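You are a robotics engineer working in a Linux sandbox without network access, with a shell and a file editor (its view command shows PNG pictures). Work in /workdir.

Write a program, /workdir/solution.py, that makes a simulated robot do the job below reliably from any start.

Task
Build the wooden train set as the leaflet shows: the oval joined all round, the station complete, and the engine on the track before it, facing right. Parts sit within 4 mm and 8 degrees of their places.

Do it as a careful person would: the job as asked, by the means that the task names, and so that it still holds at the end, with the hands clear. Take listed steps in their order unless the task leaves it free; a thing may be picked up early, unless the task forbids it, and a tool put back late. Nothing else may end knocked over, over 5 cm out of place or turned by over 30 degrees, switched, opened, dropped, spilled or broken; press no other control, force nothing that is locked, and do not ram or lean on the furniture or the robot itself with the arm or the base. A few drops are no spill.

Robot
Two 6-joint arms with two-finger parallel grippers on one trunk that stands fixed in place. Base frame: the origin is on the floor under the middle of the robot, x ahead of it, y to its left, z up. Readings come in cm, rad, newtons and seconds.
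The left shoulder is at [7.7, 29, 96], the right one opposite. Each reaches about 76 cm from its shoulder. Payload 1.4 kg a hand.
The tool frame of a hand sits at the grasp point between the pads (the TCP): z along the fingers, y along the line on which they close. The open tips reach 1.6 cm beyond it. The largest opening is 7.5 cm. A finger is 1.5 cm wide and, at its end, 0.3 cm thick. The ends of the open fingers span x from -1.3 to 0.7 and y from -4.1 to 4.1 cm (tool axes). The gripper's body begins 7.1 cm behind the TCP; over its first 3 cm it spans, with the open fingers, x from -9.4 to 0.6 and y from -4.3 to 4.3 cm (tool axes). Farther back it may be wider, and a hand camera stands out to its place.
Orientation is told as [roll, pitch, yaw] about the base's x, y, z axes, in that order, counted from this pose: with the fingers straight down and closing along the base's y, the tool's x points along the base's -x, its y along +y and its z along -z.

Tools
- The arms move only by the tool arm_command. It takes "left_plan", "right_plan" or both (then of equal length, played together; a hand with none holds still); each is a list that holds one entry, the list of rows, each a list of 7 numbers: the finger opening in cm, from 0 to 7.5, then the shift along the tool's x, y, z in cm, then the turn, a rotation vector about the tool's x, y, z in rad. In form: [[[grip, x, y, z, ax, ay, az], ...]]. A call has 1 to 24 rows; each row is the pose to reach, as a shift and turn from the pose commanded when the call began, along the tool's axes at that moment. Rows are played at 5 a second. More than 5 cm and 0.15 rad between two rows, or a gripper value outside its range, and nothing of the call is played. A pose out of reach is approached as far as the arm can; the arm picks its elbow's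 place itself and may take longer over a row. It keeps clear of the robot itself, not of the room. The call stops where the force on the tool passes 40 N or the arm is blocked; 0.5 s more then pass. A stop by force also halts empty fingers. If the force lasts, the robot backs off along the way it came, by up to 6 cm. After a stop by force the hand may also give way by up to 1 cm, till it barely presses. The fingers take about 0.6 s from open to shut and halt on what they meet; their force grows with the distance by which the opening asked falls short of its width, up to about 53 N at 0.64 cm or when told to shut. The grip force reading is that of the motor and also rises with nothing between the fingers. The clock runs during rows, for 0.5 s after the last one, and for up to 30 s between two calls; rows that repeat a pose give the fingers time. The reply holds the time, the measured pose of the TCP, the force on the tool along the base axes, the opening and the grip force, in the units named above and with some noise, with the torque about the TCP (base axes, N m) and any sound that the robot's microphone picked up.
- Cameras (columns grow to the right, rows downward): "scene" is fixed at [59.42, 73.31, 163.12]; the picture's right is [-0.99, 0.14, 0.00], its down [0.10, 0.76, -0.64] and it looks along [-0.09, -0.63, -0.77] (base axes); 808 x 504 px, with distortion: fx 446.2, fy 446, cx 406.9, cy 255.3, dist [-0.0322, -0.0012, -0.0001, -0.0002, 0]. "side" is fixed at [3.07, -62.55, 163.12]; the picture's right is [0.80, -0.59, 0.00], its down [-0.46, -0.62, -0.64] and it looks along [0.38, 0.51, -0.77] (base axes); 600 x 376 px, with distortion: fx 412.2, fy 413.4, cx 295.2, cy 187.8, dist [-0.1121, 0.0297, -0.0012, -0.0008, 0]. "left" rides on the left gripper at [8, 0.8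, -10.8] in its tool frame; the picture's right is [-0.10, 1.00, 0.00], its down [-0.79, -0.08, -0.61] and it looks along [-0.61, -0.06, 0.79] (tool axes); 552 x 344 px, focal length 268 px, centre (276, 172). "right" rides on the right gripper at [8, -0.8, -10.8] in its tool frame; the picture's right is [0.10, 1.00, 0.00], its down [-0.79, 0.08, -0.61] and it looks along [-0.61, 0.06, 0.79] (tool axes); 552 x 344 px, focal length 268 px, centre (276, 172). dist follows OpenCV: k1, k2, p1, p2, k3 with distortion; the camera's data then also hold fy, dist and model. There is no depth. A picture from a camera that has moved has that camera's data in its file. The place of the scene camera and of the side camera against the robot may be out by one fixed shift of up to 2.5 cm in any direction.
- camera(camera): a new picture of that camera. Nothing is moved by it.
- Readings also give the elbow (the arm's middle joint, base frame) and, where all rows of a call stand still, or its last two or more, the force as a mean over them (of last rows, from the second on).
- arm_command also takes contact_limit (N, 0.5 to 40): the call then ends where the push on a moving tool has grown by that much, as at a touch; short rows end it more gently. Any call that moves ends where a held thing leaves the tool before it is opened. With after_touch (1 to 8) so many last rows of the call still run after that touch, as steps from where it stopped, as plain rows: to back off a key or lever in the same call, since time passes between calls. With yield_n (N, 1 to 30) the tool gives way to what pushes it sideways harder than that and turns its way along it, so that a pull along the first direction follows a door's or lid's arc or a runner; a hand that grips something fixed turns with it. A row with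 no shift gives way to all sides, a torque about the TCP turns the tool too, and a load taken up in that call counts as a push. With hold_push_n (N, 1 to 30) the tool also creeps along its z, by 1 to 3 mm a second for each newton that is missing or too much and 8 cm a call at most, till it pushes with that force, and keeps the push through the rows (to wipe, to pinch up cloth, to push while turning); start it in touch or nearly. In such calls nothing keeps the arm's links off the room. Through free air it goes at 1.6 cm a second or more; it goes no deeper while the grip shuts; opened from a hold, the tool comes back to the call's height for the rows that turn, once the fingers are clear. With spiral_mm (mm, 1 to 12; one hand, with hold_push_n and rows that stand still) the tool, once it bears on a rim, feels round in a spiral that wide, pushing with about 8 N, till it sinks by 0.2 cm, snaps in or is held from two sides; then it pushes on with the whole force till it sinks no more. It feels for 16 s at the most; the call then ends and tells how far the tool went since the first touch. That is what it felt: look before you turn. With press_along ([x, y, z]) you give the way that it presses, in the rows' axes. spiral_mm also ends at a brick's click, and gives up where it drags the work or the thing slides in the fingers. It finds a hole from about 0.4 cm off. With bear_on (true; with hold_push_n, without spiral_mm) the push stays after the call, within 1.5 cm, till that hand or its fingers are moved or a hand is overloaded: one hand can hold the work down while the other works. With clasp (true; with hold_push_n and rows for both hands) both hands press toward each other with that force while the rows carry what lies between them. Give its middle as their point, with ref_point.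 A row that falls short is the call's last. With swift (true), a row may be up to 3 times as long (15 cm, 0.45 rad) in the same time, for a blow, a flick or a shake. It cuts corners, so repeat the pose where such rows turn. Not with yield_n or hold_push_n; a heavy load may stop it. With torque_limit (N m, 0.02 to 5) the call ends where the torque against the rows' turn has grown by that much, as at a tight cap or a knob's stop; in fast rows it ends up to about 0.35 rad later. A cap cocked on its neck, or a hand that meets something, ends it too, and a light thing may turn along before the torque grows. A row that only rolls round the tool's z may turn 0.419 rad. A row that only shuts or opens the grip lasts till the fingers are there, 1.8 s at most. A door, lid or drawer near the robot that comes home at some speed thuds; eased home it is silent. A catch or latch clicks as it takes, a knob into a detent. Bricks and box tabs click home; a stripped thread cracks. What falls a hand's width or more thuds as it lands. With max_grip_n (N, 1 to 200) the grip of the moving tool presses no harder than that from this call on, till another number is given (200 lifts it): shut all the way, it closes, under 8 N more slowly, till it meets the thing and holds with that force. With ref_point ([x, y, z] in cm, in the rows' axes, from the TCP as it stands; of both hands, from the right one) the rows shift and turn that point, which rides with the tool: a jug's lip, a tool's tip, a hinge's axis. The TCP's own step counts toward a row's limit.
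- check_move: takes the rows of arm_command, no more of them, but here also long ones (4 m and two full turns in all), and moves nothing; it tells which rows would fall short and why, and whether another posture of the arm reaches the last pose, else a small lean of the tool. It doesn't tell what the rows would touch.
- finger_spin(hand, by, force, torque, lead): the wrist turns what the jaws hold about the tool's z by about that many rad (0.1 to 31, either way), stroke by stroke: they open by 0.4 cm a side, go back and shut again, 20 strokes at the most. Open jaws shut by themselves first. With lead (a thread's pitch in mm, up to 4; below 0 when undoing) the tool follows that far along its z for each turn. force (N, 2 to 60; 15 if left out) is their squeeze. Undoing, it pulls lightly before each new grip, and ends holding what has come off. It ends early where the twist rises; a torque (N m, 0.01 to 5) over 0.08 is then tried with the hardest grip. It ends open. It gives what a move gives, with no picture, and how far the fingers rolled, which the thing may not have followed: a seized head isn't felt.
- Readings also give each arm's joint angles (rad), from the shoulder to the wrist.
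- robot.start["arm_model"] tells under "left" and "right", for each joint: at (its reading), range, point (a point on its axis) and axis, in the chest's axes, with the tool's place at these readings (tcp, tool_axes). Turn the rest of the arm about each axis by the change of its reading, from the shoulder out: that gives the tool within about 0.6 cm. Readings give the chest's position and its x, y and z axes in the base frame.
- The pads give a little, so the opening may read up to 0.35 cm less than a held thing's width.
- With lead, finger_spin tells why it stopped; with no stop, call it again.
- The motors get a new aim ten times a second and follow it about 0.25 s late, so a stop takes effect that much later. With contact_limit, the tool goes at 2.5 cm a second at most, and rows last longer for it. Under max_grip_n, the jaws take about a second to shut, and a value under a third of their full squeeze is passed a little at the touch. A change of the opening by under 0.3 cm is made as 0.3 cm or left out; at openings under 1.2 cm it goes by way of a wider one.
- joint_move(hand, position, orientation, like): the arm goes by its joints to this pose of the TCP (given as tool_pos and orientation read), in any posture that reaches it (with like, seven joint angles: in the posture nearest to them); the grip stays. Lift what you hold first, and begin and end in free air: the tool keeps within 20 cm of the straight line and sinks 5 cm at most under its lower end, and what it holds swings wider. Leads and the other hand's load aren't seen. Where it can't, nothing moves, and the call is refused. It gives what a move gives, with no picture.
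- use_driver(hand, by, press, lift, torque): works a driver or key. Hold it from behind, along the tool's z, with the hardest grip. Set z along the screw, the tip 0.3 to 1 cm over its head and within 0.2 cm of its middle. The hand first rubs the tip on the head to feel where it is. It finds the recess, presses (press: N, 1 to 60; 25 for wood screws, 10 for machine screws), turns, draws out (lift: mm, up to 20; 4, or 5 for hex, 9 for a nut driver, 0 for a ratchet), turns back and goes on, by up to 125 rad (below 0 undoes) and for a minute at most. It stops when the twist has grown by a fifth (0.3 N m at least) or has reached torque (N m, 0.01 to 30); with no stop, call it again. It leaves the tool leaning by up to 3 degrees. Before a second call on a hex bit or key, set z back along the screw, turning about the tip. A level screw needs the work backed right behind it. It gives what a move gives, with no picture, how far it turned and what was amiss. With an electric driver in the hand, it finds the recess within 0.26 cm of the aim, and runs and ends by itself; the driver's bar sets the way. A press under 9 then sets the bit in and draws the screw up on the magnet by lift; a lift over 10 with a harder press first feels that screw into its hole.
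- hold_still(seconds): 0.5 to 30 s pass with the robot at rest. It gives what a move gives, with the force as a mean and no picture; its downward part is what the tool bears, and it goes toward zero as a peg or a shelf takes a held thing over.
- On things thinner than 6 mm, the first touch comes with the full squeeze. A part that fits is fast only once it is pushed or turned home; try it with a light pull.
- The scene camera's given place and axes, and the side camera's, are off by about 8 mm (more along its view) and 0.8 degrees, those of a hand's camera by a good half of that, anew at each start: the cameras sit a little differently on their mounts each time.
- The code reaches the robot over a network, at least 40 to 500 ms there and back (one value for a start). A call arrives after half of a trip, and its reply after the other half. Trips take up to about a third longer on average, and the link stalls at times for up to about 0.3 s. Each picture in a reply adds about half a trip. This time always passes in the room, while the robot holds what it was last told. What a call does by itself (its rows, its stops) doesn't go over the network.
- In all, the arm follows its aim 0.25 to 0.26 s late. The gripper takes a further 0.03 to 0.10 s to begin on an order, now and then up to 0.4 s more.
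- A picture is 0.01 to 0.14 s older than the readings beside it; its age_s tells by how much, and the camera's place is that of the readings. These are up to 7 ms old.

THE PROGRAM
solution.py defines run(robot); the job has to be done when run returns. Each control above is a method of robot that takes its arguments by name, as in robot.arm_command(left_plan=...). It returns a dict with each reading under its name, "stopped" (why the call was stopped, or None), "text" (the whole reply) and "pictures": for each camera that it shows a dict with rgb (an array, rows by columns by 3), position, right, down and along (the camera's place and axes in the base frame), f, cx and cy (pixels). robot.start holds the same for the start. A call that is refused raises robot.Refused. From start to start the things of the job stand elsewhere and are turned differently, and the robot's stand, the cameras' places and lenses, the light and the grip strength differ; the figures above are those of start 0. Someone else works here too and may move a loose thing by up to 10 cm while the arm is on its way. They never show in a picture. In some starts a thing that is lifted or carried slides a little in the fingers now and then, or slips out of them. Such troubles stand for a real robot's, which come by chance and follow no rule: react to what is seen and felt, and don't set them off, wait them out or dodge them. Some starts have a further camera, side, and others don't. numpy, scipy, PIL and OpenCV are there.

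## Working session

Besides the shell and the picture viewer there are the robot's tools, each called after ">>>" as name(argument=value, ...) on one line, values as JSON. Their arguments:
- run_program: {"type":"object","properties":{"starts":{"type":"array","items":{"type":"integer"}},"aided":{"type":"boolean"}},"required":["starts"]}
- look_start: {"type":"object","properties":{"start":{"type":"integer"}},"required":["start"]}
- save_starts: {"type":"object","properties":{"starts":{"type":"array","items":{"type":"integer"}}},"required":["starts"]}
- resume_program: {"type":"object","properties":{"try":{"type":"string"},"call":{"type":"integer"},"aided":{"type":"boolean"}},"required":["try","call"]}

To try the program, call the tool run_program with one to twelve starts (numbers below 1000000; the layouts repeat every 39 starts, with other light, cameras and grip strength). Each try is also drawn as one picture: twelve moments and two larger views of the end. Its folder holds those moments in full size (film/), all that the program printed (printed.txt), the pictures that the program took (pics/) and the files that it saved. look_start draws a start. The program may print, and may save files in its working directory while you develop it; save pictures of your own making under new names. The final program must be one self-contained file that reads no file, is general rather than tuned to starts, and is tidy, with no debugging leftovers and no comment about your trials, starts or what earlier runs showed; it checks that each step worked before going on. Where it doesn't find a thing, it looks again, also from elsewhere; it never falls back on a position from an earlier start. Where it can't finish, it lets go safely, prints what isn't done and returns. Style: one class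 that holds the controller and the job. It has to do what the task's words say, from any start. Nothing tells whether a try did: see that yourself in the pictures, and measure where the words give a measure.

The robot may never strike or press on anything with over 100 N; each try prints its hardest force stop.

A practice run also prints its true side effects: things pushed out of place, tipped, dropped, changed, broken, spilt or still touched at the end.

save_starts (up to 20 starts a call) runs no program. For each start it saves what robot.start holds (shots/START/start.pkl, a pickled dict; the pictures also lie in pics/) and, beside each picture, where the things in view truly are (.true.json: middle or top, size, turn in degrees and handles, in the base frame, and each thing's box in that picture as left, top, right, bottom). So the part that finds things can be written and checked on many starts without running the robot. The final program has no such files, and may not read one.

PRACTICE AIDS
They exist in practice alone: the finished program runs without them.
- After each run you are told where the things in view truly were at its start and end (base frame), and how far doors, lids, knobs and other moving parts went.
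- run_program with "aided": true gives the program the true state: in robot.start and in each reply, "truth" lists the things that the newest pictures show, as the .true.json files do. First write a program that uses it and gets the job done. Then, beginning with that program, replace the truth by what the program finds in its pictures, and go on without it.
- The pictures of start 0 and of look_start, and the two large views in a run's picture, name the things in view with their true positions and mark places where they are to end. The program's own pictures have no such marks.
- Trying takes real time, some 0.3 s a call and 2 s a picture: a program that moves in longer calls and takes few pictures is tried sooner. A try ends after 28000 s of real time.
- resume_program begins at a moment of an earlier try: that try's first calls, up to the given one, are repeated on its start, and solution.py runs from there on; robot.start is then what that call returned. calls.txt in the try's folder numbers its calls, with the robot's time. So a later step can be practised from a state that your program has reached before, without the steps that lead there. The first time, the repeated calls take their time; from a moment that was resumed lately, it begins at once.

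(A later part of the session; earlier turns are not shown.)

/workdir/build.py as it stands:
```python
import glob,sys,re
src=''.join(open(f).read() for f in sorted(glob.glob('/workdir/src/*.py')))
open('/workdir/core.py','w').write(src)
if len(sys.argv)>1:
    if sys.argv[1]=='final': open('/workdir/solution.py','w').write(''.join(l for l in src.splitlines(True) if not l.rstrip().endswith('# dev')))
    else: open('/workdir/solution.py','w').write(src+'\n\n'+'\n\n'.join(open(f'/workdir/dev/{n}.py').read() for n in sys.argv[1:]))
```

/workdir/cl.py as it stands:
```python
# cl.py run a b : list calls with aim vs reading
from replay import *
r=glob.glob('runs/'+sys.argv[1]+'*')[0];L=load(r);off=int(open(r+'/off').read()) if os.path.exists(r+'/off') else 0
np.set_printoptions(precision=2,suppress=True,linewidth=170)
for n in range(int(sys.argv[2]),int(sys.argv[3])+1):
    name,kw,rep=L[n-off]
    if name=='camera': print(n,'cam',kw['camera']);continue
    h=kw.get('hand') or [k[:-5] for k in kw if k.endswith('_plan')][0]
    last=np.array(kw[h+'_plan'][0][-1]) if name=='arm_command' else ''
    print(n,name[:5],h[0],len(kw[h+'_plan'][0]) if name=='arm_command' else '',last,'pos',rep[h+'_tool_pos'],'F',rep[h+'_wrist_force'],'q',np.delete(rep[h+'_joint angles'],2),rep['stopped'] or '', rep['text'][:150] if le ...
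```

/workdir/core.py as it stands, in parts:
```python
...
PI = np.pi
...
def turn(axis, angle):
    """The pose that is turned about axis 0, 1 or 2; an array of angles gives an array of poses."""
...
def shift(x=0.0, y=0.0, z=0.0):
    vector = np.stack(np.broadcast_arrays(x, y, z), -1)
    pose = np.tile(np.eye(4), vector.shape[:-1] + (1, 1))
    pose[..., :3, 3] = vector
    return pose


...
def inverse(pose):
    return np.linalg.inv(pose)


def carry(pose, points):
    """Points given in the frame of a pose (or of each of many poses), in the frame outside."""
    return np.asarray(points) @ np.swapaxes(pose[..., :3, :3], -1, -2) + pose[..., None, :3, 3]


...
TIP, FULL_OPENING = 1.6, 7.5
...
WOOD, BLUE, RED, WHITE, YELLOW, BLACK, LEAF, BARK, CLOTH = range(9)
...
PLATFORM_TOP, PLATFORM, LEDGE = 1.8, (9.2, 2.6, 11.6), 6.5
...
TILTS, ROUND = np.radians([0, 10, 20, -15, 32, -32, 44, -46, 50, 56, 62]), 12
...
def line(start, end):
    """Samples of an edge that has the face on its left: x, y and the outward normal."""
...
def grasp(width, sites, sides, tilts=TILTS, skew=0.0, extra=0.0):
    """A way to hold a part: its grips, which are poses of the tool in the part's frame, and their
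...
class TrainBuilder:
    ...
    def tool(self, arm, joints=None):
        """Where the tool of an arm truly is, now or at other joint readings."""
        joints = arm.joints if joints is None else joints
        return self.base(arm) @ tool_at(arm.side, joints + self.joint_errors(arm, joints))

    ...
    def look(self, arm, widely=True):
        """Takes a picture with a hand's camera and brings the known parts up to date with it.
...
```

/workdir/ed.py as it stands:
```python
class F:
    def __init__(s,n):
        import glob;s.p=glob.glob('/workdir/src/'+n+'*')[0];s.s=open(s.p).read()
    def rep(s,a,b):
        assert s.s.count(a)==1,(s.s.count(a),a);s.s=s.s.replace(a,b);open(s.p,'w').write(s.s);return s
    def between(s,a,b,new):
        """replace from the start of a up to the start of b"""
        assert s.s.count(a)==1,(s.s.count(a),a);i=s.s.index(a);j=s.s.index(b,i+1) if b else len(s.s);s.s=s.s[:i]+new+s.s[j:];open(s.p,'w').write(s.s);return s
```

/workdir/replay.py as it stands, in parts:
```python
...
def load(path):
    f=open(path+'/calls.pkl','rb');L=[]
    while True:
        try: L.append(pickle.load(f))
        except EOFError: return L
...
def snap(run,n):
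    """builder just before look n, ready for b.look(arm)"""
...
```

View /workdir/runs/043_start143/film.png

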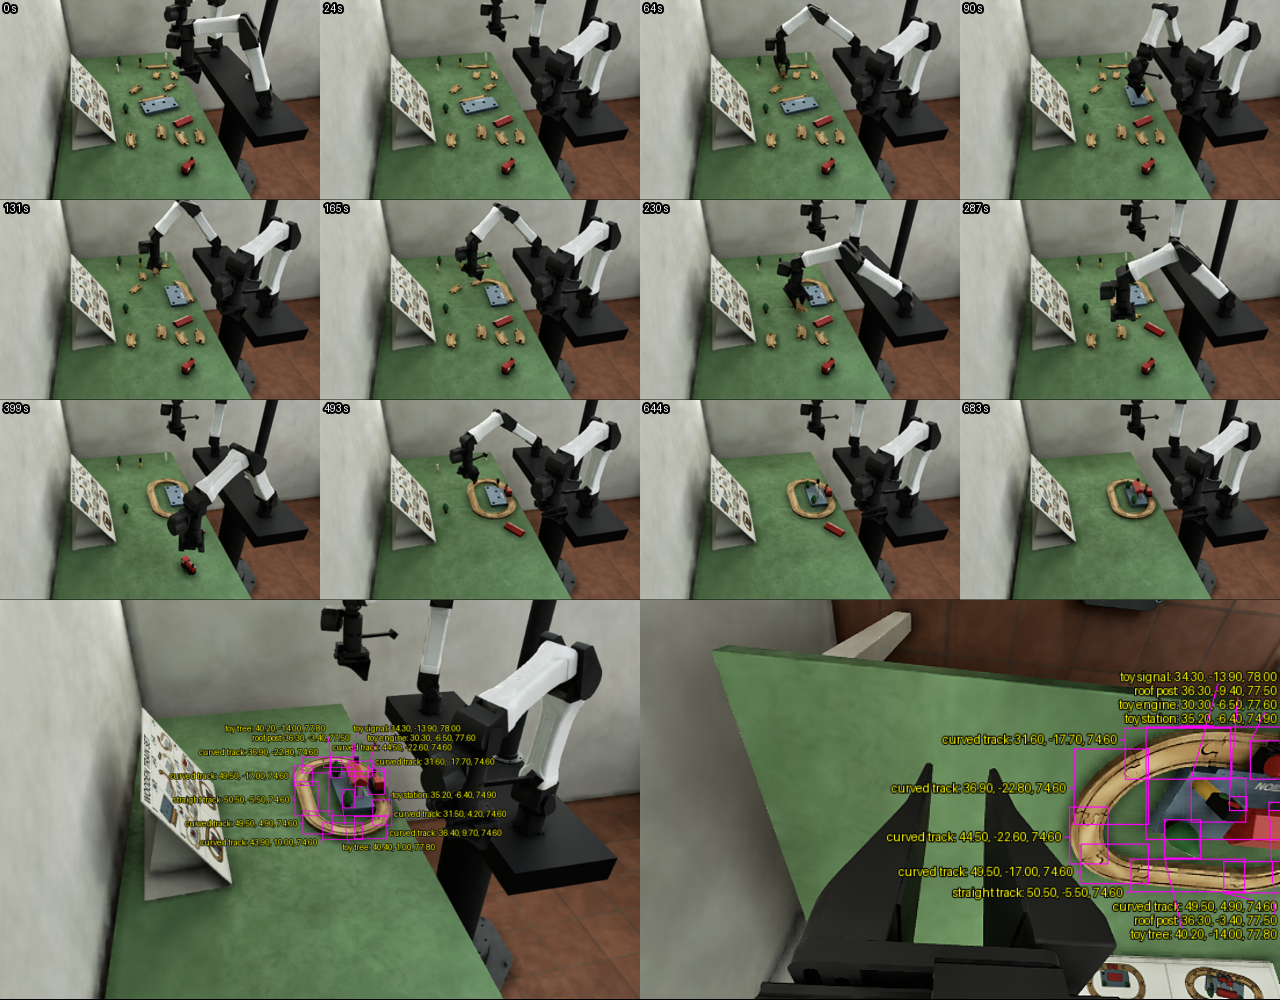

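```bash
cd /workdir && grep -h "grip station" runs/04[023]*/log.txt | cut -c1-90; python3 cl.py 043_start145 29 48; python3 cl.py 043_start154 90 108; grep -n "station" src/30_models.py
```

```text
  [75] grip station l d=[-0.2  0.7 -1.4] rot=[ 0.1 -0.1  0.2] q=1.00 w=5.74
  [41] grip station r d=[ 0.9  0.7 -0.1] rot=[ 0.1 -0.4 -0.1] q=1.00 w=5.77
  [84] grip station l d=[0.2 1.2 0.9] rot=[-0.2 -0.1  0.4] q=1.00 w=5.76
  [37] grip station l d=[ 0.4  1.5 -1.7] rot=[0.1 0.  0.1] q=1.00 w=5.76
  [43] grip station l d=[-1.1  0.2 -0.6] rot=[-0.   0.1 -0.1] q=0.98 w=5.76
  [60] grip station l d=[ 0.8  0.7 -5.2] rot=[-0.  -0.3  0. ] q=1.00 w=5.74
  [71] grip station l d=[ 0.1  0.4 -0.7] rot=[0.2 0.3 0.1] q=1.00 w=5.81
  [76] grip station r d=[0.  0.3 0.2] rot=[-0.1  0.   0. ] q=0.99 w=5.8
  [36] grip station l d=[ 0.3  0.4 -1. ] rot=[ 0.1 -0.1  0. ] q=0.99 w=5.73
  [94] grip station l d=[ 1.1 -0.6 -0.1] rot=[ 0.  -0.3 -0.1] q=1.00 w=5.77
  [57] grip station l d=[ 0.7 -0.8 -3.5] rot=[-0.  -0.2  0.1] q=1.00 w=5.72
  [73] grip station l d=[0.5 0.  0.3] rot=[ 0.  -0.1 -0.1] q=1.00 w=5.72
  [91] grip station l d=[ 1.  -0.5 -0.2] rot=[-0.2 -0.2  0.2] q=0.99 w=5.78
  [38] grip station r d=[-1.  -1.2 -0.1] rot=[-0.2  0.   0.1] q=0.95 w=5.7
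  [36] grip station l d=[-0.2  0.  -0.9] rot=[ 0.1  0.1 -0.2] q=1.00 w=5.76
  [57] grip station l d=[ 0.8  0.5 -1.3] rot=[ 0.2 -0.2 -0. ] q=0.99 w=5.76
  [69] grip station l d=[ 0.3 -0.6 -0.2] rot=[-0.2 -0.2  0. ] q=1.00 w=5.71
  [87] grip station l d=[ 1.2  0.3 -4.8] rot=[ 0.  -0.2  0. ] q=0.98 w=5.7
  [99] grip station l d=[-0.6  0.3 -1.6] rot=[ 0.1  0.  -0.1] q=0.94 w=5.78
  [38] grip station r d=[ 0.3  0.9 -0.7] rot=[0.  0.  0.2] q=0.99 w=5.72
  [61] grip station r d=[-1.   0.1 -1.3] rot=[-0.1  0.3  0.2] q=0.99 w=5.73
  [36] grip station l d=[-0.2 -0.  -1.1] rot=[-0.1  0.2 -0. ] q=0.99 w=5.75
  [52] grip station l d=[0.6 1.1 0.3] rot=[ 0.2 -0.  -0. ] q=0.99 w=5.71
  [56] grip station l d=[ 1.2 -1.3 -0.4] rot=[-0.2 -0.3 -0.2] q=0.94 w=5.74
  [57] grip station l d=[ 0.1  0.5 -1.5] rot=[0.2 0.  0.2] q=0.98 w=5.74
  [53] grip station l d=[ 0.8  0.8 -0.4] rot=[ 0.  -0.2  0.2] q=1.00 w=5.75
  [43] grip station l d=[-0.4  0.4 -1.5] rot=[ 0.2 -0.1 -0.1] q=0.95 w=5.7
  [53] grip station r d=[ 0.6  0.  -1.2] rot=[ 0.2 -0.1  0. ] q=1.00 w=5.76
  [102] grip station l d=[-0.1 -0.4 -4.8] rot=[ 0.1 -0.2  0.1] q=0.99 w=5.76
  [114] grip station l d=[ 1.6  0.2 -2. ] rot=[-0.1 -0.2 -0. ] q=0.91 w=5.8
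  [36] grip station l d=[ 0.5 -0.  -5.3] rot=[-0.2 -0.1  0. ] q=0.99 w=5.73
  [46] grip station l d=[-0.   0.5 -0.4] rot=[ 0.3  0.  -0. ] q=0.99 w=5.7
  [62] grip station r d=[1.2 0.5 0. ] rot=[ 0.2 -0.2 -0. ] q=0.96 w=5.76
  [72] grip station r d=[ 0.4 -0.5 -4.3] rot=[ 0.  -0.1  0. ] q=1.00 w=5.78
  [83] grip station l d=[ 1.1 -0.4 -0.2] rot=[-0.1 -0.2  0.1] q=0.99 w=5.74
  [56] grip station l d=[-0.3 -0.6 -0.6] rot=[ 0.1 -0.1 -0.2] q=0.98 w=5.78
  [71] grip station l d=[ 0.5 -0.8 -0.2] rot=[ 0. -0.  0.] q=1.00 w=5.74
  [42] grip station l d=[ 0.6  0.8 -5. ] rot=[ 0.1 -0.2  0.1] q=0.98 w=5.7
  [53] grip station r d=[-0.3  0.8  1.1] rot=[-0.1  0.   0. ] q=1.00 w=5.74
  [35] grip station l d=[-0.2 -0.4 -1. ] rot=[ 0.  -0.  -0.1] q=1.00 w=5.77
  [97] grip station l d=[ 0.7 -0.1 -5. ] rot=[ 0.  -0.3 -0. ] q=1.00 w=5.72
  [109] grip station l d=[-0.2 -0.5 -1.3] rot=[ 0.1 -0.1  0.1] q=1.00 w=5.72
29 arm_c l 12 [  5.75 -11.6  -29.74  11.44   0.02   0.08  -0.31] pos [36.66, 11.09, 84.12] F [1.2, 0.4, 0.1] q [0.44 0.59 1.63 0.95 1.51 0.74]  
30 cam left
31 arm_c l 3 [ 5.75 -0.5   0.01  5.78  0.   -0.   -0.  ] pos [36.84, 11.02, 78.3] F [-0.3, -0.1, 1.2] q [0.44 0.7  1.7  0.77 1.51 0.74]  
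32 cam left
33 arm_c l 1 [ 5.75 -0.09  0.05  0.49  0.    0.   -0.  ] pos [36.78, 11.06, 77.76] F [0.2, 0.1, 0.5] q [0.44 0.72 1.7  0.76 1.51 0.75]  
34 arm_c l 2 [ 5.75 -0.03  0.02  0.81 -0.    0.    0.  ] pos [36.84, 11.08, 77.53] F [1.0, -0.2, 4.5] q [0.44 0.72 1.7  0.75 1.51 0.75]  
35 arm_c l 1 [ 5.75  0.05 -0.05  0.   -0.   -0.    0.  ] pos [36.82, 11.04, 77.54] F [0.2, 0.3, 4.2] q [0.44 0.72 1.7  0.75 1.51 0.75]  
36 arm_c l 1 [ 5.75 -0.02  0.02 -0.    0.    0.   -0.  ] pos [36.81, 11.04, 77.54] F [0.7, 0.6, 3.7] q [0.44 0.72 1.7  0.75 1.51 0.75]  
37 arm_c l 2 [ 0.  0. -0. -0. -0.  0. -0.] pos [36.86, 11.03, 77.53] F [-1.4, 0.5, 3.3] q [0.44 0.72 1.7  0.75 1.51 0.75]  
38 arm_c l 4 [ 0.    0.42 -0.35 -9.35  0.01 -0.01  0.  ] pos [36.89, 11.08, 85.68] F [-2.4, 1.0, -1.8] q [0.44 0.58 1.59 1.01 1.51 0.74]  
39 joint l   pos [36.94, 11.11, 85.65] F [0.3, -0.9, 2.0] q [0.44 0.58 1.59 1.01 1.51 0.74]  
40 cam left
41 arm_c l 5 [ 5.75  0.4   0.36  2.27  0.   -0.34  0.01] pos [36.33, 11.15, 83.71] F [0.8, -0.8, -0.4] q [0.55 0.38 1.95 0.61 1.76 0.83]  
42 cam left
43 arm_c l 3 [ 5.75  1.69 -0.05  5.69  0.   -0.    0.  ] pos [36.42, 11.01, 77.83] F [-2.4, 1.9, 1.6] q [0.56 0.51 2.03 0.39 1.76 0.84]  
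44 cam left
45 arm_c l 1 [ 5.75  0.11  0.    0.48 -0.   -0.    0.  ] pos [36.47, 10.94, 77.27] F [-0.8, 0.6, 1.4] q [0.56 0.53 2.03 0.38 1.76 0.84]  
46 arm_c l 2 [ 5.75  0.16  0.09  0.68 -0.    0.   -0.  ] pos [36.44, 10.95, 76.66] F [1.3, 1.2, 1.9] q [0.56 0.54 2.04 0.35 1.76 0.84]  
47 arm_c l 2 [ 0.  0.  0.  0.  0.  0. -0.] pos [36.47, 10.98, 76.65] F [-2.4, 1.7, 1.8] q [0.56 0.54 2.04 0.35 1.77 0.84]  
48 arm_c l 3 [ 0.   -1.29 -0.38 -3.45  0.02 -0.01 -0.01] pos [36.13, 11.15, 79.29] F [0.8, -0.4, -3.0] q [0.56 0.47 2.01 0.46 1.76 0.84]  
90 arm_c l 11 [  5.75 -17.46 -25.34  11.64  -0.05   0.03  -0.85] pos [42.1, 15.62, 83.53] F [-7.4, 2.2, 0.2] q [0.29 0.67 1.52 1.   1.59 1.13]  
91 cam left
92 arm_c l 3 [ 5.75  0.13 -0.33  5.8   0.   -0.    0.  ] pos [42.43, 15.62, 77.91] F [0.6, -0.3, 0.3] q [0.28 0.77 1.58 0.84 1.59 1.13]  
93 cam left
94 arm_c l 1 [ 5.75 -0.24 -0.26  0.34  0.01 -0.   -0.  ] pos [42.64, 15.64, 77.46] F [6.3, -2.1, -1.5] q [0.28 0.78 1.58 0.82 1.59 1.13]  
95 arm_c l 2 [ 5.75  0.2   0.11  0.93 -0.01  0.    0.  ] pos [42.55, 15.47, 77.2] F [-3.0, 1.6, 2.7] q [0.29 0.79 1.59 0.81 1.59 1.13]  
96 arm_c l 1 [ 5.75 -0.19 -0.1  -0.08  0.   -0.   -0.  ] pos [42.65, 15.53, 77.23] F [4.2, -1.9, 2.4] q [0.28 0.79 1.57 0.82 1.59 1.13]  
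97 arm_c l 1 [ 5.75  0.13  0.17  0.1  -0.01  0.    0.  ] pos [42.64, 15.6, 77.21] F [2.1, -0.2, 4.9] q [0.28 0.79 1.58 0.82 1.59 1.13]  
98 arm_c l 2 [ 0.  0.  0. -0. -0. -0.  0.] pos [42.7, 15.54, 77.21] F [0.7, -0.3, 3.4] q [0.28 0.79 1.58 0.82 1.59 1.13]  
99 arm_c l 4 [ 0.   -0.15  0.2  -9.41  0.02  0.    0.  ] pos [42.63, 15.6, 85.37] F [5.3, -1.5, -0.7] q [0.28 0.65 1.47 1.07 1.59 1.13]  
100 joint l   pos [42.65, 15.57, 85.32] F [-0.6, -0.2, 0.4] q [0.28 0.65 1.47 1.06 1.59 1.13]  
101 cam left
102 arm_c l 5 [ 5.75  0.28  0.    1.8  -0.02 -0.36 -0.  ] pos [42.5, 15.57, 83.87] F [2.0, -0.8, 0.1] q [0.43 0.56 1.65 0.87 1.93 1.26]  
103 cam left
104 arm_c l 3 [ 5.75  2.19 -0.51  5.43  0.   -0.01  0.  ] pos [42.38, 15.37, 77.77] F [-3.3, 3.5, 1.9] q [0.43 0.68 1.74 0.68 1.93 1.26]  
105 cam left
106 arm_c l 1 [ 5.75  0.08 -0.27  0.37  0.01 -0.   -0.  ] pos [42.52, 15.33, 77.26] F [-3.4, 2.1, 1.2] q [0.43 0.69 1.74 0.66 1.93 1.26]  
107 arm_c l 1 [ 5.75 -0.32  0.01 -0.36  0.    0.   -0.01] pos [42.55, 15.37, 77.35] F [1.7, -0.6, -2.1] q [0.43 0.69 1.74 0.66 1.93 1.26]  
108 arm_c l 2 [ 5.75  0.57  0.22  1.15 -0.01  0.    0.01] pos [42.61, 15.35, 76.89] F [-1.1, 0.5, 1.4] q [0.43 0.7  1.74 0.65 1.93 1.26]  
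175:    "station": model(
```

```bash
cd /workdir && sed -n 1,228p src/30_models.py
```

```text
# ---------------------------------------------------------------------------- shapes of the parts

WOOD, BLUE, RED, WHITE, YELLOW, BLACK, LEAF, BARK, CLOTH = range(9)
# For each paint: a mix of red, green and blue, and the least value that this has on the paint, in
# the open and in the shadow of a hand.
PAINT_MIX = np.array([[1, 0, 0], [0, 0, 1], [1, -1, 0], [0.5, -0.85, 0.5], [1, 0, -1],
                      [-0.2, -0.7, -0.1], [-1.7, 1.3, 0], [1.2, -1.2, 0]], np.float32)
PAINT_LEAST = np.array([[95, 90, 15, 0, 40, -125, 10, -12], [43, 40, 2, -2, 12, -125, -12, -12]])
# Mixes for brightness and for the two ways in which a colour can differ from that of the cloth.
TONES = np.array([[0.25, 0.5, 0.25], [1.5, -1.17, 0], [0, -1.02, 1.5]], np.float32)
CLOTH_COLOUR = np.array([90, 115, 78], np.float32)
SIGHT, HAND_SHADOW, SHADED_WOOD = 58.0, 21.0, 125

TRACK_TOP, HALF_STRAIGHT, RADIUS, HALF_BEND = 1.2, 7.2, 10.0, PI / 8
JOINT_CENTRE, PEG, NECK, SOCKET, SLOT, END_GAP = 1.15, 0.577, 0.32, 0.7, 0.42, 0.02
RAILS = ((-2.0, 1), (-1.6, -1), (-1.0, 1), (1.0, -1), (1.6, 1), (2.0, -1))
PLATFORM_TOP, PLATFORM, LEDGE = 1.8, (9.2, 2.6, 11.6), 6.5
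HOLE, HOLE_DEPTH, GROOVE, ROOF_SOCKET = 0.8, 1.3, 0.3, 0.8
POST_HOLES, TREE_HOLES, SIGNAL_HOLE = ((-3, 6), (3, 6)), ((-7.5, 10), (7.5, 10)), (7.5, 4)
RED_LAMP = np.array([0, -0.75, 6.15])
TILTS, ROUND = np.radians([0, 10, 20, -15, 32, -32, 44, -46, 50, 56, 62]), 12
SKEWS = (0.0, -0.3, 0.3, -0.5, 0.5, -0.65, 0.65)


def solid(paint, points):
    """A convex body: its corners and the planes that bound it."""
    hull = ConvexHull(points)
    return Record(paint=paint, points=hull.points[hull.vertices],
                  planes=np.unique(hull.equations.round(5), axis=0))


def block(paint, xs, ys, zs, bevel=0.0):
    corners = np.array(list(product(xs, ys, zs)), float)
    inward = bevel * np.sign(corners.mean(0) - corners)
    return solid(paint, np.vstack([corners + inward * (1 - axis) for axis in np.eye(3)]))


def lathe(paint, profile, pose=np.eye(4)):
    """A body of revolution about the z axis of a pose, from pairs of radius and height."""
    angles = np.arange(20) * PI / 10
    return solid(paint, carry(pose, [(1.008 * radius * np.cos(a), 1.008 * radius * np.sin(a), z)
                                     for radius, z in profile for a in angles]))


def line(start, end):
    """Samples of an edge that has the face on its left: x, y and the outward normal."""
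    start, span = np.array(start, float), np.subtract(end, start)
    length = np.linalg.norm(span)
    count = max(1, round(length / 0.22) - 1)
    points = start + np.outer(np.arange(1, count + 1) / (count + 1), span)
    return np.c_[points, np.tile([span[1] / length, -span[0] / length], (count, 1))]


def arc(centre, radius, first, last):
    angles = np.linspace(first, last, round(abs(last - first) * radius / 0.22) + 1)[1:-1]
    radial = np.c_[np.cos(angles), np.sin(angles)]
    return np.c_[centre + radius * radial, np.sign(last - first) * radial]


def lay(samples, pose, height, paint, worth=1):
    """Edge samples in the plane z = height of a pose: point and outward normal, both in space,
    the paint of their face, and their worth in telling whether a model fits."""
    return np.c_[carry(pose, np.c_[samples[:, :2], np.full(len(samples), height)]),
                 samples[:, 2:] @ pose[:3, :2].T, np.tile([paint, worth], (len(samples), 1))]


def along_track(kind, distance):
    """The pose on the centre line of a piece of track at a distance from its middle."""
    if kind == "curve":
        return shift(y=RADIUS) @ turn(2, distance / RADIUS) @ shift(y=-RADIUS)
    return shift(distance)


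def track_end(kind, sign):
    """The peg end (sign 1) or the socket end (sign -1) of a piece of track."""
    return along_track(kind, sign * (RADIUS * HALF_BEND if kind == "curve" else HALF_STRAIGHT))


def track_edges(kind):
    if kind == "curve":
        rails = [arc((0, RADIUS), RADIUS - y, -PI / 2 - way * HALF_BEND, -PI / 2 + way * HALF_BEND)
                 for y, way in RAILS]
    else:
        rails = [line((-way * HALF_STRAIGHT, y), (way * HALF_STRAIGHT, y)) for y, way in RAILS]
    edges = [lay(np.vstack(rails), np.eye(4), TRACK_TOP, WOOD)]
    for sign, radius, half in ((1, PEG, NECK), (-1, SOCKET, SLOT)):
        spans = ((-2, -1.6), (-1, -half), (half, 1), (1.6, 2))
        faces = [line(*[(-sign * END_GAP, y) for y in span[::sign]]) for span in spans]
        sides = [line(*[(x, side * half) for x in (0, 0.6)[::-side * sign]]) for side in (-1, 1)]
        head = arc((JOINT_CENTRE, 0), radius, -2.5 * sign, 2.5 * sign)
        edges += [lay(np.vstack(faces + sides), track_end(kind, sign), TRACK_TOP, WOOD),
                  lay(head, track_end(kind, sign), TRACK_TOP, WOOD, len(edges[0]) / 40)]
    return np.vstack(edges)


def track_solids(kind):
    count = 3 if kind == "curve" else 1
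    half = RADIUS * HALF_BEND if kind == "curve" else HALF_STRAIGHT
    section = list(product([0], (-2, 2), (0, TRACK_TOP)))
    cuts = carry(along_track(kind, np.linspace(-half, half, 2 * count + 1)), section)
    peg = carry(track_end(kind, 1), [(x, side * y, z) for side in (-1, 1) for z in (0, TRACK_TOP)
                                     for x, y in ((0, NECK), (1.2, PEG), (1.7, 0.2))])
    bodies = [cuts[2 * i:2 * i + 3].reshape(-1, 3) for i in range(count)]
    return [solid(WOOD, points) for points in bodies + [peg]]


def platform_edges():
    half, front, back = PLATFORM
    corners = [(LEDGE, 2), (LEDGE, front), (half, front), (half, back), (-half, back),
               (-half, front), (-LEDGE, front), (-LEDGE, 2)]
    rims = [arc(hole, HOLE, 2 * PI, 0) for hole in POST_HOLES + TREE_HOLES + (SIGNAL_HOLE,)]
    sides = [line(*pair) for pair in zip(corners, corners[1:])]
    return lay(np.vstack(rims + sides), np.eye(4), PLATFORM_TOP, BLUE)


def dowel(paint, height):
    return lathe(paint, ((0.65, 0), (0.75, 0.1), (0.75, height - 0.1), (0.65, height)))


def engine_solids():
    wheels = [lathe(BLACK, ((1.0, -0.2), (1.0, 0.2)), shift(x, y, 1.0) @ turn(0, PI / 2))
              for x, y in product((-2.1, 2.1), (-1.3, 1.3))]
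    boiler = ((1.0, -0.65), (1.15, -0.5), (1.15, 3.25), (1.0, 3.4))
    return wheels + [block(BLACK, (-3.6, 3.6), (-0.9, 0.9), (0.6, 2.1), 0.1),
                     block(RED, (-3.62, -0.87), (-1.4, 1.4), (2.1, 4.7), 0.19),
                     lathe(RED, boiler, shift(z=3.0) @ turn(1, PI / 2)),
                     lathe(BLACK, ((0.49, 4.1), (0.49, 5.22), (0.41, 5.3)), shift(2.3))]


def grasp(width, sites, sides, tilts=TILTS, skew=0.0, extra=0.0):
    """A way to hold a part: its grips, which are poses of the tool in the part's frame, and their
    costs. The fingertips stand at a site (a pose and its cost), come from one of so many sides,
    and tilt about the closing line. Fingers that come askew swing the part round as they close."""
    choices = list(product(sites, range(sides), tilts))
    grips = [site @ turn(2, 2 * PI * side / sides)
             @ shift(0.3 * np.sin(tilt), 0, 0.45 * abs(np.sin(tilt)))
             @ turn(1, -tilt) @ DOWN @ shift(0.1, 0, -TIP) for (site, _), side, tilt in choices]
    swings = [site @ turn(2, skew) @ inverse(site) for (site, _), _, _ in choices]
    costs = [extra + cost + 2.5 * abs(tilt) for (_, cost), _, tilt in choices]
    return Record(width=width, opening=min(width + 1.4 + 3.5 * abs(skew), FULL_OPENING), skew=skew,
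                  grips=np.array(grips), swings=np.array(swings), costs=np.array(costs),
                  sites=np.array([site[:3, 3] for site, _ in sites]))


def flat_grasps(width, sites, sides, tilts=TILTS, ends=()):
    """The plain grasp of a part with flat sides, and spare ones: askew, or at its very ends."""
    return [grasp(width, sites, sides, tilts)] + [
        grasp(width, [*sites, *ends], sides, tilts, skew, 1.5 + 2 * abs(skew)) for skew in SKEWS]


def bar_grasps(kind, width, distances, end):
    sites = [(along_track(kind, distance) @ shift(z=0.2), 0.15 * abs(distance))
             for distance in distances]
    ends = [(along_track(kind, distance) @ shift(z=0.2), 2.0) for distance in (-end, end)]
    return flat_grasps(width, sites, 2, TILTS[:9], ends)


def model(solids, key, grasps=(), count=1, folds=1, edges=None):
    """A kind of part: its bodies, the paint to look for, its grasps (the first being the one to
    seat it with), how many the set has, in how many turns it looks the same, and the edges of its
    top faces if these are to be fitted instead of its outline."""
    points = np.vstack([body.points for body in solids])
    low, high = points.min(0), points.max(0)
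    grid = [np.linspace(low[i], high[i], int((high - low)[i] / 1.3) + 2) for i in (0, 1)]
    return Record(solids=solids, key=key, grasps=grasps, count=count, folds=folds, edges=edges,
                  points=points, centre=(low + high) / 2,
                  sole=np.array(list(product(*grid, [0.0]))))


def middle(shape, pose):
    return carry(pose, [shape.centre])[0]


MODELS = {
    "station": model(
        track_solids("straight")
        + [block(BLUE, (-PLATFORM[0], PLATFORM[0]), PLATFORM[1:], (0, PLATFORM_TOP)),
           block(BLUE, (-LEDGE, LEDGE), (2, PLATFORM[1]), (0, PLATFORM_TOP))],
        BLUE, [grasp(4.35, [(shift(0, 6, PLATFORM_TOP - 0.5) @ turn(2, PI / 2), 0)], 2, TILTS[:4])],
        edges=np.vstack([track_edges("straight"), platform_edges()])),
    "curve": model(track_solids("curve"), WOOD, bar_grasps("curve", 4.0, range(-2, 3), 3.0),
                   count=8, edges=track_edges("curve")),
    "straight": model(track_solids("straight"), WOOD,
                      bar_grasps("straight", 4.0, range(-4, 5, 2), 5.8),
                      edges=track_edges("straight")),
    "engine": model(engine_solids(), RED, flat_grasps(2.8, [(shift(-2.2, 0, 2.9), 0)], 2)),
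    "roof": model([solid(RED, [(x, side * y, z) for x, side in product((-4.8, 4.8), (-1, 1))
                               for y, z in ((2.1, 0), (2.1, 1.2), (0, 2.6))])],
                  RED, bar_grasps("roof", 4.2, (-2, 0, 2), 3.4), folds=2),
    "signal": model([dowel(YELLOW, 4.1), block(BLACK, (-0.75, 0.75), (-0.75, 0.75), (4, 7), 0.13)],
                    YELLOW, flat_grasps(1.5, [(shift(z=4.8), 0)], 4)),
    "post": model([dowel(WHITE, 6.0)], WHITE, [grasp(1.5, [(shift(z=4.0), 0)], ROUND)], count=2,
                  folds=ROUND),
    "tree": model([dowel(BARK, 2.7),
                   lathe(LEAF, ((1.38, 2.6), (1.57, 2.83), (1.49, 4.08), (0.29, 6.6)))],
                  LEAF, [grasp(3.15, [(shift(z=2.2), 0)], ROUND)], count=2, folds=ROUND),
}


def toppled(kind, upright, grasps):
    """The model of a part that lies on its side, given the pose of its upright model then."""
    solids = [solid(body.paint, carry(upright, body.points)) for body in MODELS[kind].solids]
    shape = model(solids, MODELS[kind].key, grasps)
    shape.upright = upright
    return shape


def toppled_dowel(kind, height, lean, width, places, spare=()):
    sites = [(shift(x, 0, z), 0) for x, z in places]
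    return toppled(kind, shift(z=height) @ turn(1, PI / 2 + lean),
                   [*flat_grasps(width, sites, 2, TILTS[:9]), *spare])


def toppled_engine(side):
    """The engine on one of its sides. It is stood up by its chimney, or just moved by its cab."""
    chimney, cab = shift(4.95, 2.3 * side, 0.6), shift(2.35, -2.1 * side, 1.7) @ turn(2, PI / 2)
    return toppled("engine", shift(z=1.5) @ turn(1, PI / 2) @ turn(2, side * PI / 2),
                   [grasp(1.0, [(chimney @ turn(2, PI), 0)], 1, TILTS[[4, 6, 8, 9, 10]]),
                    grasp(1.0, [(chimney, 0)], 1, TILTS[[0, 3, 5]]), grasp(4.7, [(cab, 1)], 2)])


BY_THE_TRUNK = grasp(1.5, [(shift(1.0, 0, 1.0) @ turn(2, PI), 2.0)], 1, TILTS[[0, 1, 3, 5]])
TOPPLED = {
    "engine": [toppled_engine(-1), toppled_engine(1)],
    "signal": [toppled_dowel("signal", 0.75, 0, 1.5, ((2.6, 0.2), (5.0, 0.2)))],
    "post": [toppled_dowel("post", 0.75, 0, 1.5, ((2.6, 0.2), (4.4, 0.2)))],
    "tree": [toppled_dowel("tree", 1.75, 0.064, 3.15, ((2.9, 0.6),), [BY_THE_TRUNK])],
}
```

```bash
cd /workdir && cat > t54.py <<'EOF'
from replay import *
import re
np.set_printoptions(precision=2,suppress=True)
rows=[]
for r in sorted(glob.glob('runs/03[89]*')+glob.glob('runs/04*')):
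    if not os.path.exists(r+'/log.txt'): continue
    L=None
    for l in open(r+'/log.txt'):
        m=re.match(r'\s*\[(\d+)\] grip station (\w) d=\[(.*?)\]',l)
        if not m: continue
        n=int(m[1]);L=L or load(r);dz=float(m[3].split()[2])
        f=[f for f in sorted(glob.glob(r+'/K*.pkl')) if int(f[-8:-4])<=n][-1];k=int(f[-8:-4])
        b,arm,pic=snap(r[5:],k);b.look(arm,False);st=[p for p in b.parts.values() if p.kind=='station'][0]
        out=[]
        for c in range(k+1,n+1):
            T=b.tool(arm,np.delete(L[c][2][arm.name+'_joint angles'],2))
            H=carry(inverse(T)@st.pose,[(0,6,1.8)])[0];tip=carry(inverse(st.pose)@T,[(0,0,1.6)])[0]
            d=inverse(st.pose)@T;xa=d[:3,0]*[1,1,0];xa/=np.linalg.norm(xa)
            out.append('%.2f/%.2f/%.2f'%((tip-[0,6,1.8])@xa,(tip-[0,6,1.8])@d[:3,1],tip[2]-1.8))
        rows.append((dz,r[5:],arm.name[0],round(np.degrees(np.arcsin(T[2,0]))),out))
for x in sorted(rows): print(*x[:4],*x[4])
EOF
timeout 550 python3 t54.py
```

```text
-6.3 039_start103 r 0 0.25/-0.08/0.31 0.14/-0.02/0.33 0.27/-0.03/0.02 0.29/-0.00/0.01 0.26/-0.06/0.10
-5.3 043_start145 l 0 0.21/0.02/0.27 0.11/-0.01/-0.00 0.16/-0.01/0.04 0.16/-0.01/0.04
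-5.2 040_start87 l 0 0.17/-0.10/0.25 0.15/-0.03/-0.00 0.19/-0.10/-0.00 0.19/-0.09/-0.00
-5.0 043_start151 l 0 0.14/0.05/0.33 0.18/-0.02/-0.08 0.17/-0.04/-0.04 0.17/-0.04/-0.04
-5.0 043_start154 l 0 0.08/0.05/0.29 0.30/0.07/-0.04 0.20/-0.01/0.05 0.18/0.09/-0.04
-4.8 039_start79 l 0 0.22/-0.01/0.34 0.12/-0.01/0.01 0.12/-0.01/0.01 0.14/-0.00/-0.01
-4.8 042_start134 l 0 0.20/0.03/0.25 0.20/0.03/0.01 0.20/0.03/0.01 0.20/0.03/0.01
-4.8 043_start144 l 0 0.25/-0.08/0.24 0.13/-0.00/-0.09 0.09/-0.01/-0.03 0.09/-0.01/-0.03
-4.3 043_start148 r 0 0.25/0.05/0.32 0.19/0.20/-0.04 0.24/0.09/-0.07 0.20/0.13/-0.07
-3.5 042_start130 l 0 0.14/-0.02/0.24 0.16/0.01/-0.15 0.14/-0.08/-0.14 0.14/-0.08/-0.14
-2.5 039_start103 r 0 0.17/0.11/0.26 0.17/-0.05/-0.28 0.15/-0.11/-0.28 0.24/-0.06/-0.27
-2.0 039_start113 r 0 0.26/0.06/0.17 0.09/0.14/0.26 -0.10/-0.09/-0.26 0.01/-0.11/-0.25 -0.06/-0.05/-0.25
-2.0 043_start144 l 15 0.25/0.00/0.27 0.30/0.00/-0.18 0.30/0.00/-0.18 0.30/0.00/-0.18
-1.8 038_start37 l 0 -0.05/0.05/0.43 0.05/-0.02/-0.33
-1.7 040_start85 l 0 0.12/-0.18/0.15 0.05/-0.04/0.36 0.03/0.05/-0.25 0.10/0.08/-0.25 -0.06/-0.03/-0.33
-1.6 042_start134 l 15 0.17/0.18/0.16 0.15/-0.02/0.32 0.24/-0.08/-0.21 0.16/-0.04/-0.20
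-1.5 041_start86 l 0 0.14/0.02/0.28 -0.08/-0.02/-0.33 0.14/0.03/-0.33
-1.5 043_start139 l 0 0.06/0.07/0.19 0.18/-0.00/-0.38
-1.5 043_start141 l 0 0.12/-0.07/0.34 0.01/0.02/-0.34
-1.4 040_start78 l 0 -0.05/-0.01/0.21 0.05/0.03/0.18 0.26/-0.04/0.03 0.14/-0.15/-0.37
-1.4 041_start113 r 0 0.25/0.04/0.14 0.17/0.02/0.24 0.24/-0.11/-0.38
-1.3 039_start108 l 0 0.09/0.01/0.32 0.07/-0.08/-0.41
-1.3 042_start133 l 0 0.03/-0.07/0.43 0.22/-0.02/0.29 0.14/0.10/-0.33 0.29/0.02/-0.40
-1.3 042_start136 r 0 0.15/-0.03/0.29 0.20/-0.04/-0.40
-1.3 043_start154 l -20 -0.09/0.10/0.12 -0.15/0.05/0.23 -0.16/0.04/-0.22 -0.16/0.05/-0.26
-1.2 043_start143 r -20 0.15/0.01/0.25 0.25/-0.06/-0.30 0.07/-0.03/-0.25
-1.1 042_start137 l 0 0.20/0.12/0.12 0.12/0.20/0.18 0.05/0.11/0.17 0.01/0.08/-0.39
-1.0 039_start80 l 0 0.12/-0.07/0.29 0.19/-0.15/-0.52 0.02/-0.08/-0.37
-1.0 040_start89 l 0 0.25/-0.20/0.14 0.18/-0.01/0.14 0.18/-0.01/0.14 0.11/0.01/-0.41
-1.0 043_start153 l 0 0.23/-0.02/0.21 0.24/-0.11/-0.37 0.12/0.02/-0.40
-0.9 038_start31 r 0 0.07/-0.15/0.22 -0.02/-0.02/0.43 0.00/0.01/-0.40
-0.9 038_start34 l 0 0.15/-0.01/0.46 0.35/0.04/0.25 0.16/-0.14/0.47 0.19/0.04/-0.37 0.25/-0.03/-0.42
-0.9 042_start132 l 0 0.01/-0.14/0.49 0.09/-0.07/0.46 0.07/0.02/0.42 0.03/0.10/-0.36
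-0.8 038_start32 l 0 0.21/0.09/0.17 0.28/0.02/-0.44
-0.8 038_start36 l 0 0.17/-0.05/0.33 0.11/-0.04/-0.45
-0.7 040_start87 l -20 0.16/0.02/0.23 -0.02/0.07/0.30 -0.02/-0.07/-0.27
-0.7 042_start135 r 0 0.05/-0.02/0.22 0.06/0.06/-0.41
-0.6 039_start81 r 0 0.05/-0.17/0.41 0.13/-0.23/0.49 0.04/-0.22/0.40 0.20/-0.15/-0.53 0.03/-0.10/-0.45
-0.6 039_start82 l 0 0.09/-0.07/0.21 0.28/0.05/-0.46
-0.6 040_start86 l 0 0.25/-0.02/0.15 0.14/-0.06/0.17 0.15/0.11/-0.44
-0.6 043_start149 l 0 0.08/0.04/0.25 -0.06/0.06/-0.45
-0.4 042_start138 l 0 0.15/-0.07/0.23 0.20/-0.12/-0.48
-0.4 043_start140 l 0 0.19/0.02/0.30 0.19/0.02/-0.49
-0.4 043_start145 l -20 0.03/0.02/0.24 -0.03/-0.04/-0.33
-0.2 039_start107 r 0 0.21/0.10/0.16 0.33/0.05/0.16 0.21/0.02/0.20 0.15/-0.10/-0.46
-0.2 042_start130 l 0 0.12/-0.15/0.38 -0.08/-0.05/0.41 0.11/-0.23/-0.51 -0.04/-0.11/-0.46
-0.2 042_start134 l 0 -0.00/0.04/0.37 0.13/0.01/-0.43
-0.2 043_start148 l 0 0.06/0.02/0.27 0.21/0.05/-0.51
-0.2 043_start150 l 0 0.20/0.07/0.40 0.16/0.05/-0.46
-0.1 039_start79 l -10 0.20/0.08/0.20 -0.01/-0.09/0.48 0.02/-0.17/-0.40
-0.1 040_start83 r 0 0.18/-0.08/0.24 0.25/-0.05/-0.55
-0.1 042_start129 l 0 0.13/-0.01/0.24 0.21/0.07/-0.52
-0.1 042_start131 r 0 0.12/-0.04/0.42 0.13/-0.17/-0.46
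0.0 043_start145 r 0 0.09/0.12/0.28 0.03/0.13/-0.49
0.2 040_start88 r -10 0.28/-0.01/0.08 0.13/-0.05/0.32 0.09/-0.04/-0.42
0.3 042_start130 l -20 0.04/-0.06/0.24 0.06/0.01/-0.39
0.3 042_start137 l 0 0.12/-0.00/0.17 0.00/0.02/-0.50
0.4 039_start81 r -10 0.19/0.18/0.17 0.05/-0.05/0.21 0.09/-0.05/-0.46
0.5 038_start33 l 0 0.16/-0.01/0.27 0.23/-0.01/-0.56
0.7 038_start38 r -10 0.13/0.08/0.27 -0.06/0.22/-0.50 -0.04/0.10/-0.50
0.9 040_start84 l -10 0.07/0.06/0.31 0.19/-0.00/-0.63 -0.10/-0.04/-0.55
1.0 041_start81 r 0 0.27/-0.09/0.31 0.03/-0.02/0.32 0.12/-0.03/-0.61
1.1 043_start151 r -10 0.04/0.07/0.24 0.01/-0.10/-0.52
```

```bash
cd /workdir && cat > p2.py <<'EOF'
from ed import F
F('30').rep('''def grasp(width, sites, sides, tilts=TILTS, skew=0.0, extra=0.0):
    """A way to hold a part: its grips, which are poses of the tool in the part's frame, and their
    costs. The fingertips stand at a site (a pose and its cost), come from one of so many sides,
    and tilt about the closing line. Fingers that come askew swing the part round as they close."""
''','''def grasp(width, sites, sides, tilts=TILTS, skew=0.0, extra=0.0, ahead=0.1):
    """A way to hold a part: its grips, which are poses of the tool in the part's frame, and their
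    costs. The fingertips stand a little ahead of a site (a pose and its cost), come from one of so
    many sides, and tilt about the closing line. Fingers that come askew swing the part round as
    they close."""
''').rep('''shift(0.1, 0, -TIP) for (site, _), side, tilt in choices]''','''shift(ahead, 0, -TIP) for (site, _), side, tilt in choices]''').rep('''        BLUE, [grasp(4.35, [(shift(0, 6, PLATFORM_TOP - 0.5) @ turn(2, PI / 2), 0)], 2, TILTS[:4])],
''','''        BLUE, [BY_THE_HOLES],
''').rep('''MODELS = {
''','''# The station is held with a fingertip in the hole of each post.
BY_THE_HOLES = grasp(4.35, [(shift(0, 6, PLATFORM_TOP - 0.5) @ turn(2, PI / 2), 0)], 2, TILTS[:4],
                     ahead=-0.05)
MODELS = {
''').rep('''        BLUE, [BY_THE_HOLES],
        edges=''','''        BLUE, [BY_THE_HOLES], edges=''')
EOF
python3 p2.py && python3 build.py final && python3 lint.py | grep -v "^unused local\|^shadows"; grep -n -A22 "step 16" runs/043_start153/log.txt | cut -c1-100 | head -50; grep -A8 "step 7 curve" runs/043_start153/log.txt | cut -c1-100 | head; python3 cl.py 043_start153 288 299
```

```text
unused ['run', '__init__']
attrs never read set()
180:[552 t=639] step 16 roof [57.35 42.64] 1.26 True 0.0
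181-  [560] grip roof l d=[ 0.6 -1.   1.1] rot=[-0.  -0.3 -0.1] q=0.98 w=5.62
182-  [563] lifted roof l d=[ 0.9 -0.2  0.9] rot=[-0.1  0.  -0. ] q=0.97 w=4.11
183-  [568] hover roof l d=[-2.2  2.4 10.7] rot=[0.3 0.3 0.1] q=0.98 w=4.11
184-  [570] peck roof l d=[ 4.1 -3.4  7.8] rot=[-0.8 -1.   0. ] q=0.95 w=4.11
185-  [572] peck roof l d=[ 4.1 -3.9  7.7] rot=[-1.2 -1.4 -0.3] q=0.92 w=4.11
186-  [574] peck roof l d=[ 1.6 -1.2  8.2] rot=[-1.  -1.1 -0.2] q=0.99 w=4.11
187-  [576] peck roof l d=[ 0.9 -0.6  8.1] rot=[-0.9 -1.  -0.3] q=0.99 w=4.11
188-  [578] peck roof l d=[-0.1  0.3  8.1] rot=[-0.8 -0.8 -0.1] q=0.98 w=4.11
189-  [580] peck roof l d=[ 1.9 -1.4  8. ] rot=[-0.9 -0.9 -0.2] q=0.99 w=4.11
190-  [582] peck roof l d=[-0.8  1.5  8.4] rot=[-0.8 -0.8 -0.2] q=0.95 w=4.11
191-  [584] peck roof l d=[ 1.6 -0.8  8.1] rot=[-0.9 -1.2  0.1] q=0.99 w=4.11
192-  [586] peck roof l d=[ 1.  -0.6  8. ] rot=[-0.9 -1.  -0.2] q=0.96 w=4.11
193-  [588] peck roof l d=[-1.2  0.5  7.8] rot=[-0.7 -0.8  1.1] q=0.95 w=4.11
194-  [590] peck roof l d=[-0.1 -1.4  7.8] rot=[-0.8 -0.8  0.3] q=0.99 w=4.11
195-  [592] peck roof l d=[0.3 1.  7.8] rot=[-0.8 -0.8 -0.3] q=0.98 w=4.11
196-Setback: the roof does not go into its seat
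197:[595 t=691] step 16 roof [31.83  6.42] 1.81 True 0.0
198-  [599] hover roof l d=[-0.6  2.6 12. ] rot=[0.4 0.4 0.1] q=0.93 w=4.11
199-  [601] peck roof l d=[ 4.6 -4.3  6.6] rot=[-1.  -0.9 -0.1] q=0.91 w=4.11
200-  [603] peck roof l d=[ 4.1 -4.3  7.8] rot=[-1.2 -1.3 -0.2] q=0.91 w=4.11
201-  [605] peck roof l d=[ 1.9 -2.8  8.1] rot=[-1.1 -1.1 -0.3] q=0.97 w=4.11
202-  [607] peck roof l d=[ 0.7 -0.6  8.2] rot=[-0.8 -0.9 -0. ] q=0.99 w=4.11
203-  [609] peck roof l d=[-0.1  0.1  8.1] rot=[-0.9 -1.  -0.1] q=0.99 w=4.11
204-  [611] peck roof l d=[ 2.3 -1.7  8.1] rot=[-1.  -1.1 -0.1] q=0.97 w=4.11
205-  [613] peck roof l d=[ 0.4 -0.1  8.2] rot=[-1.1 -1.1 -0. ] q=0.98 w=4.11
206-  [615] peck roof l d=[ 2.1 -1.3  8.2] rot=[-0.9 -1.4  0. ] q=0.97 w=4.11
207-  [617] peck roof l d=[ 1.8 -1.2  8.1] rot=[-1.  -1.1 -0.1] q=0.98 w=4.11
208-  [619] peck roof l d=[-0.5 -0.3  8.1] rot=[-1.2 -1.1  1.1] q=0.99 w=4.11
209-  [621] peck roof l d=[ 1.5 -1.9  8. ] rot=[-0.9 -1.1  0.2] q=0.97 w=4.11
210-  [623] peck roof l d=[0.9 0.9 8.5] rot=[-0.9 -1.2  0.2] q=0.96 w=4.11
211-Setback: the roof does not go into its seat
212:[626 t=726] step 16 roof [31.95  6.35] 1.45 False 0.0
213-  [629] down roof l d=[0.4 0.8 0.2] rot=[0.1 0.2 0. ] q=0.98 w=4.11
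214-[632 t=735] touch up 4 0.51
215-  [639] grip curve r d=[0.4 0.6 0.6] rot=[-0.2  0.   0. ] q=0.95 w=5.38
216-  [641] settle curve r d=[ 0.1 -1.3 -0. ] rot=[-0.2  0.1 -1.3] q=0.89 w=3.98
217-  [643] settle curve r d=[ 0.6 -1.9  0.5] rot=[-0.   0.1  0.1] q=0.89 w=3.98
218-  [645] settle curve r d=[ 0.8 -0.   1.6] rot=[ 0. -0.  0.] q=0.79 w=3.98
219:[648 t=752] step 16 roof [42.22 34.65] 0.69 True 0.0
220-  [657] grip roof l d=[ 0.4  0.9 -0.6] rot=[-0.1 -0.1  0.1] q=0.97 w=5.62
221-  [660] lifted roof l d=[ 0.1 -0.2 -0.4] rot=[0.4 0.5 0.1] q=0.96 w=4.13
222-  [664] hover roof l d=[-1.4  0.1 12. ] rot=[-0.2  0.3 -0.2] q=0.89 w=4.13
223-  [666] peck roof l d=[-1.  -0.2  0.5] rot=[-0.3  0.4 -0.1] q=0.92 w=4.13
224-  [668] peck roof l d=[-0.6  1.2  0.6] rot=[0.1 0.2 0.3] q=0.91 w=4.13
225-  [671] after roof l d=[-0.9  1.   0.4] rot=[0.2 0.5 0.1] q=0.93 w=5.23
226-[680 t=800] END sta 0.0/0.0/0, cur 0.9/-0.0/0, cur 0.8/-0.0/1, cur 1.1/0.0/2, cur 2.2/-0.0/0, st
227-The train set is built.
228-[681 t=804] END sta 0.0/0.0/0, cur 0.9/-0.0/0, cur 0.8/-0.0/1, cur 1.1/0.0/2, cur 2.2/-0.0/0, st
[269 t=306] step 7 curve [39.55 42.04] 0.82 False 0.0
  [279] grip curve l d=[-4.1 -0.4 -0.4] rot=[ 0.   0.3 -0.2] q=0.99 w=5.43
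  [282] lifted curve l d=[-3.5 -0.9 -1.4] rot=[-1.   4.1 -2.2] q=0.92 w=3.98
  [285] down curve l d=[3.4 0.9 0.6] rot=[ 0.1 -0.2  0.3] q=0.94 w=3.93
[288 t=330] step 7 curve [38.31 41.18] 0.33 True 0.0
Setback: the fingers do not get round the curve
[299 t=344] step 7 curve [38.31 41.17] 1.29 True 0.0
  [305] grip curve l d=[1.5 0.2 0.8] rot=[ 0.  -0.2 -0. ] q=0.97 w=5.43
  [308] lifted curve l d=[ 0.3 -0.   1.2] rot=[-0.5  0.4 -1.2] q=0.97 w=3.98
  [312] hover curve l d=[-2.8  1.1 15. ] rot=[ 0.2  0.6 -0.1] q=0.92 w=3.98
288 cam left
289 arm_c l 20 [ 5.4  -1.36  3.45 -6.1   0.05  0.04  2.26] pos [34.49, 40.81, 84.85] F [1.2, 0.5, 0.6] q [-0.29  0.43  1.85  0.91  1.59 -0.43]  
290 arm_c l 8 [ 5.4  -2.92  1.41  0.94  0.02 -0.01  0.93] pos [37.56, 41.84, 83.95] F [-2.2, -0.4, 0.0] q [-0.24  0.45  1.84  0.9   1.57 -1.3 ]  
291 cam left
292 arm_c l 3 [ 5.4  -0.03  0.38  6.53  0.    0.    0.  ] pos [37.65, 41.76, 77.5] F [0.4, 1.3, 1.7] q [-0.23  0.59  1.93  0.67  1.56 -1.31]  
293 cam left
294 arm_c l 1 [ 5.4  -0.22  0.02  0.49 -0.   -0.    0.01] pos [37.69, 41.61, 76.97] F [0.3, 0.6, 0.6] q [-0.23  0.61  1.93  0.66  1.56 -1.31]  
295 arm_c l 1 [ 5.4   0.19  0.25 -0.44 -0.01 -0.   -0.01] pos [37.65, 41.71, 76.9] F [2.4, 0.8, -1.1] q [-0.23  0.61  1.93  0.65  1.57 -1.31]  
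296 arm_c l 1 [ 5.4  -0.03 -0.02  0.01  0.    0.    0.  ] pos [37.64, 41.69, 76.89] F [0.4, -0.5, -0.9] q [-0.23  0.61  1.93  0.65  1.57 -1.31]  
297 arm_c l 4 [ 5.4  -0.16 -0.01 -8.71 -0.01  0.   -0.01] pos [38.16, 41.75, 85.55] F [-0.9, -0.4, -1.4] q [-0.23  0.43  1.8   0.94  1.57 -1.3 ]  
298 joint l   pos [38.19, 41.75, 85.52] F [-1.1, -0.7, -0.1] q [-0.23  0.44  1.8   0.94  1.57 -1.3 ]  
299 cam left
```

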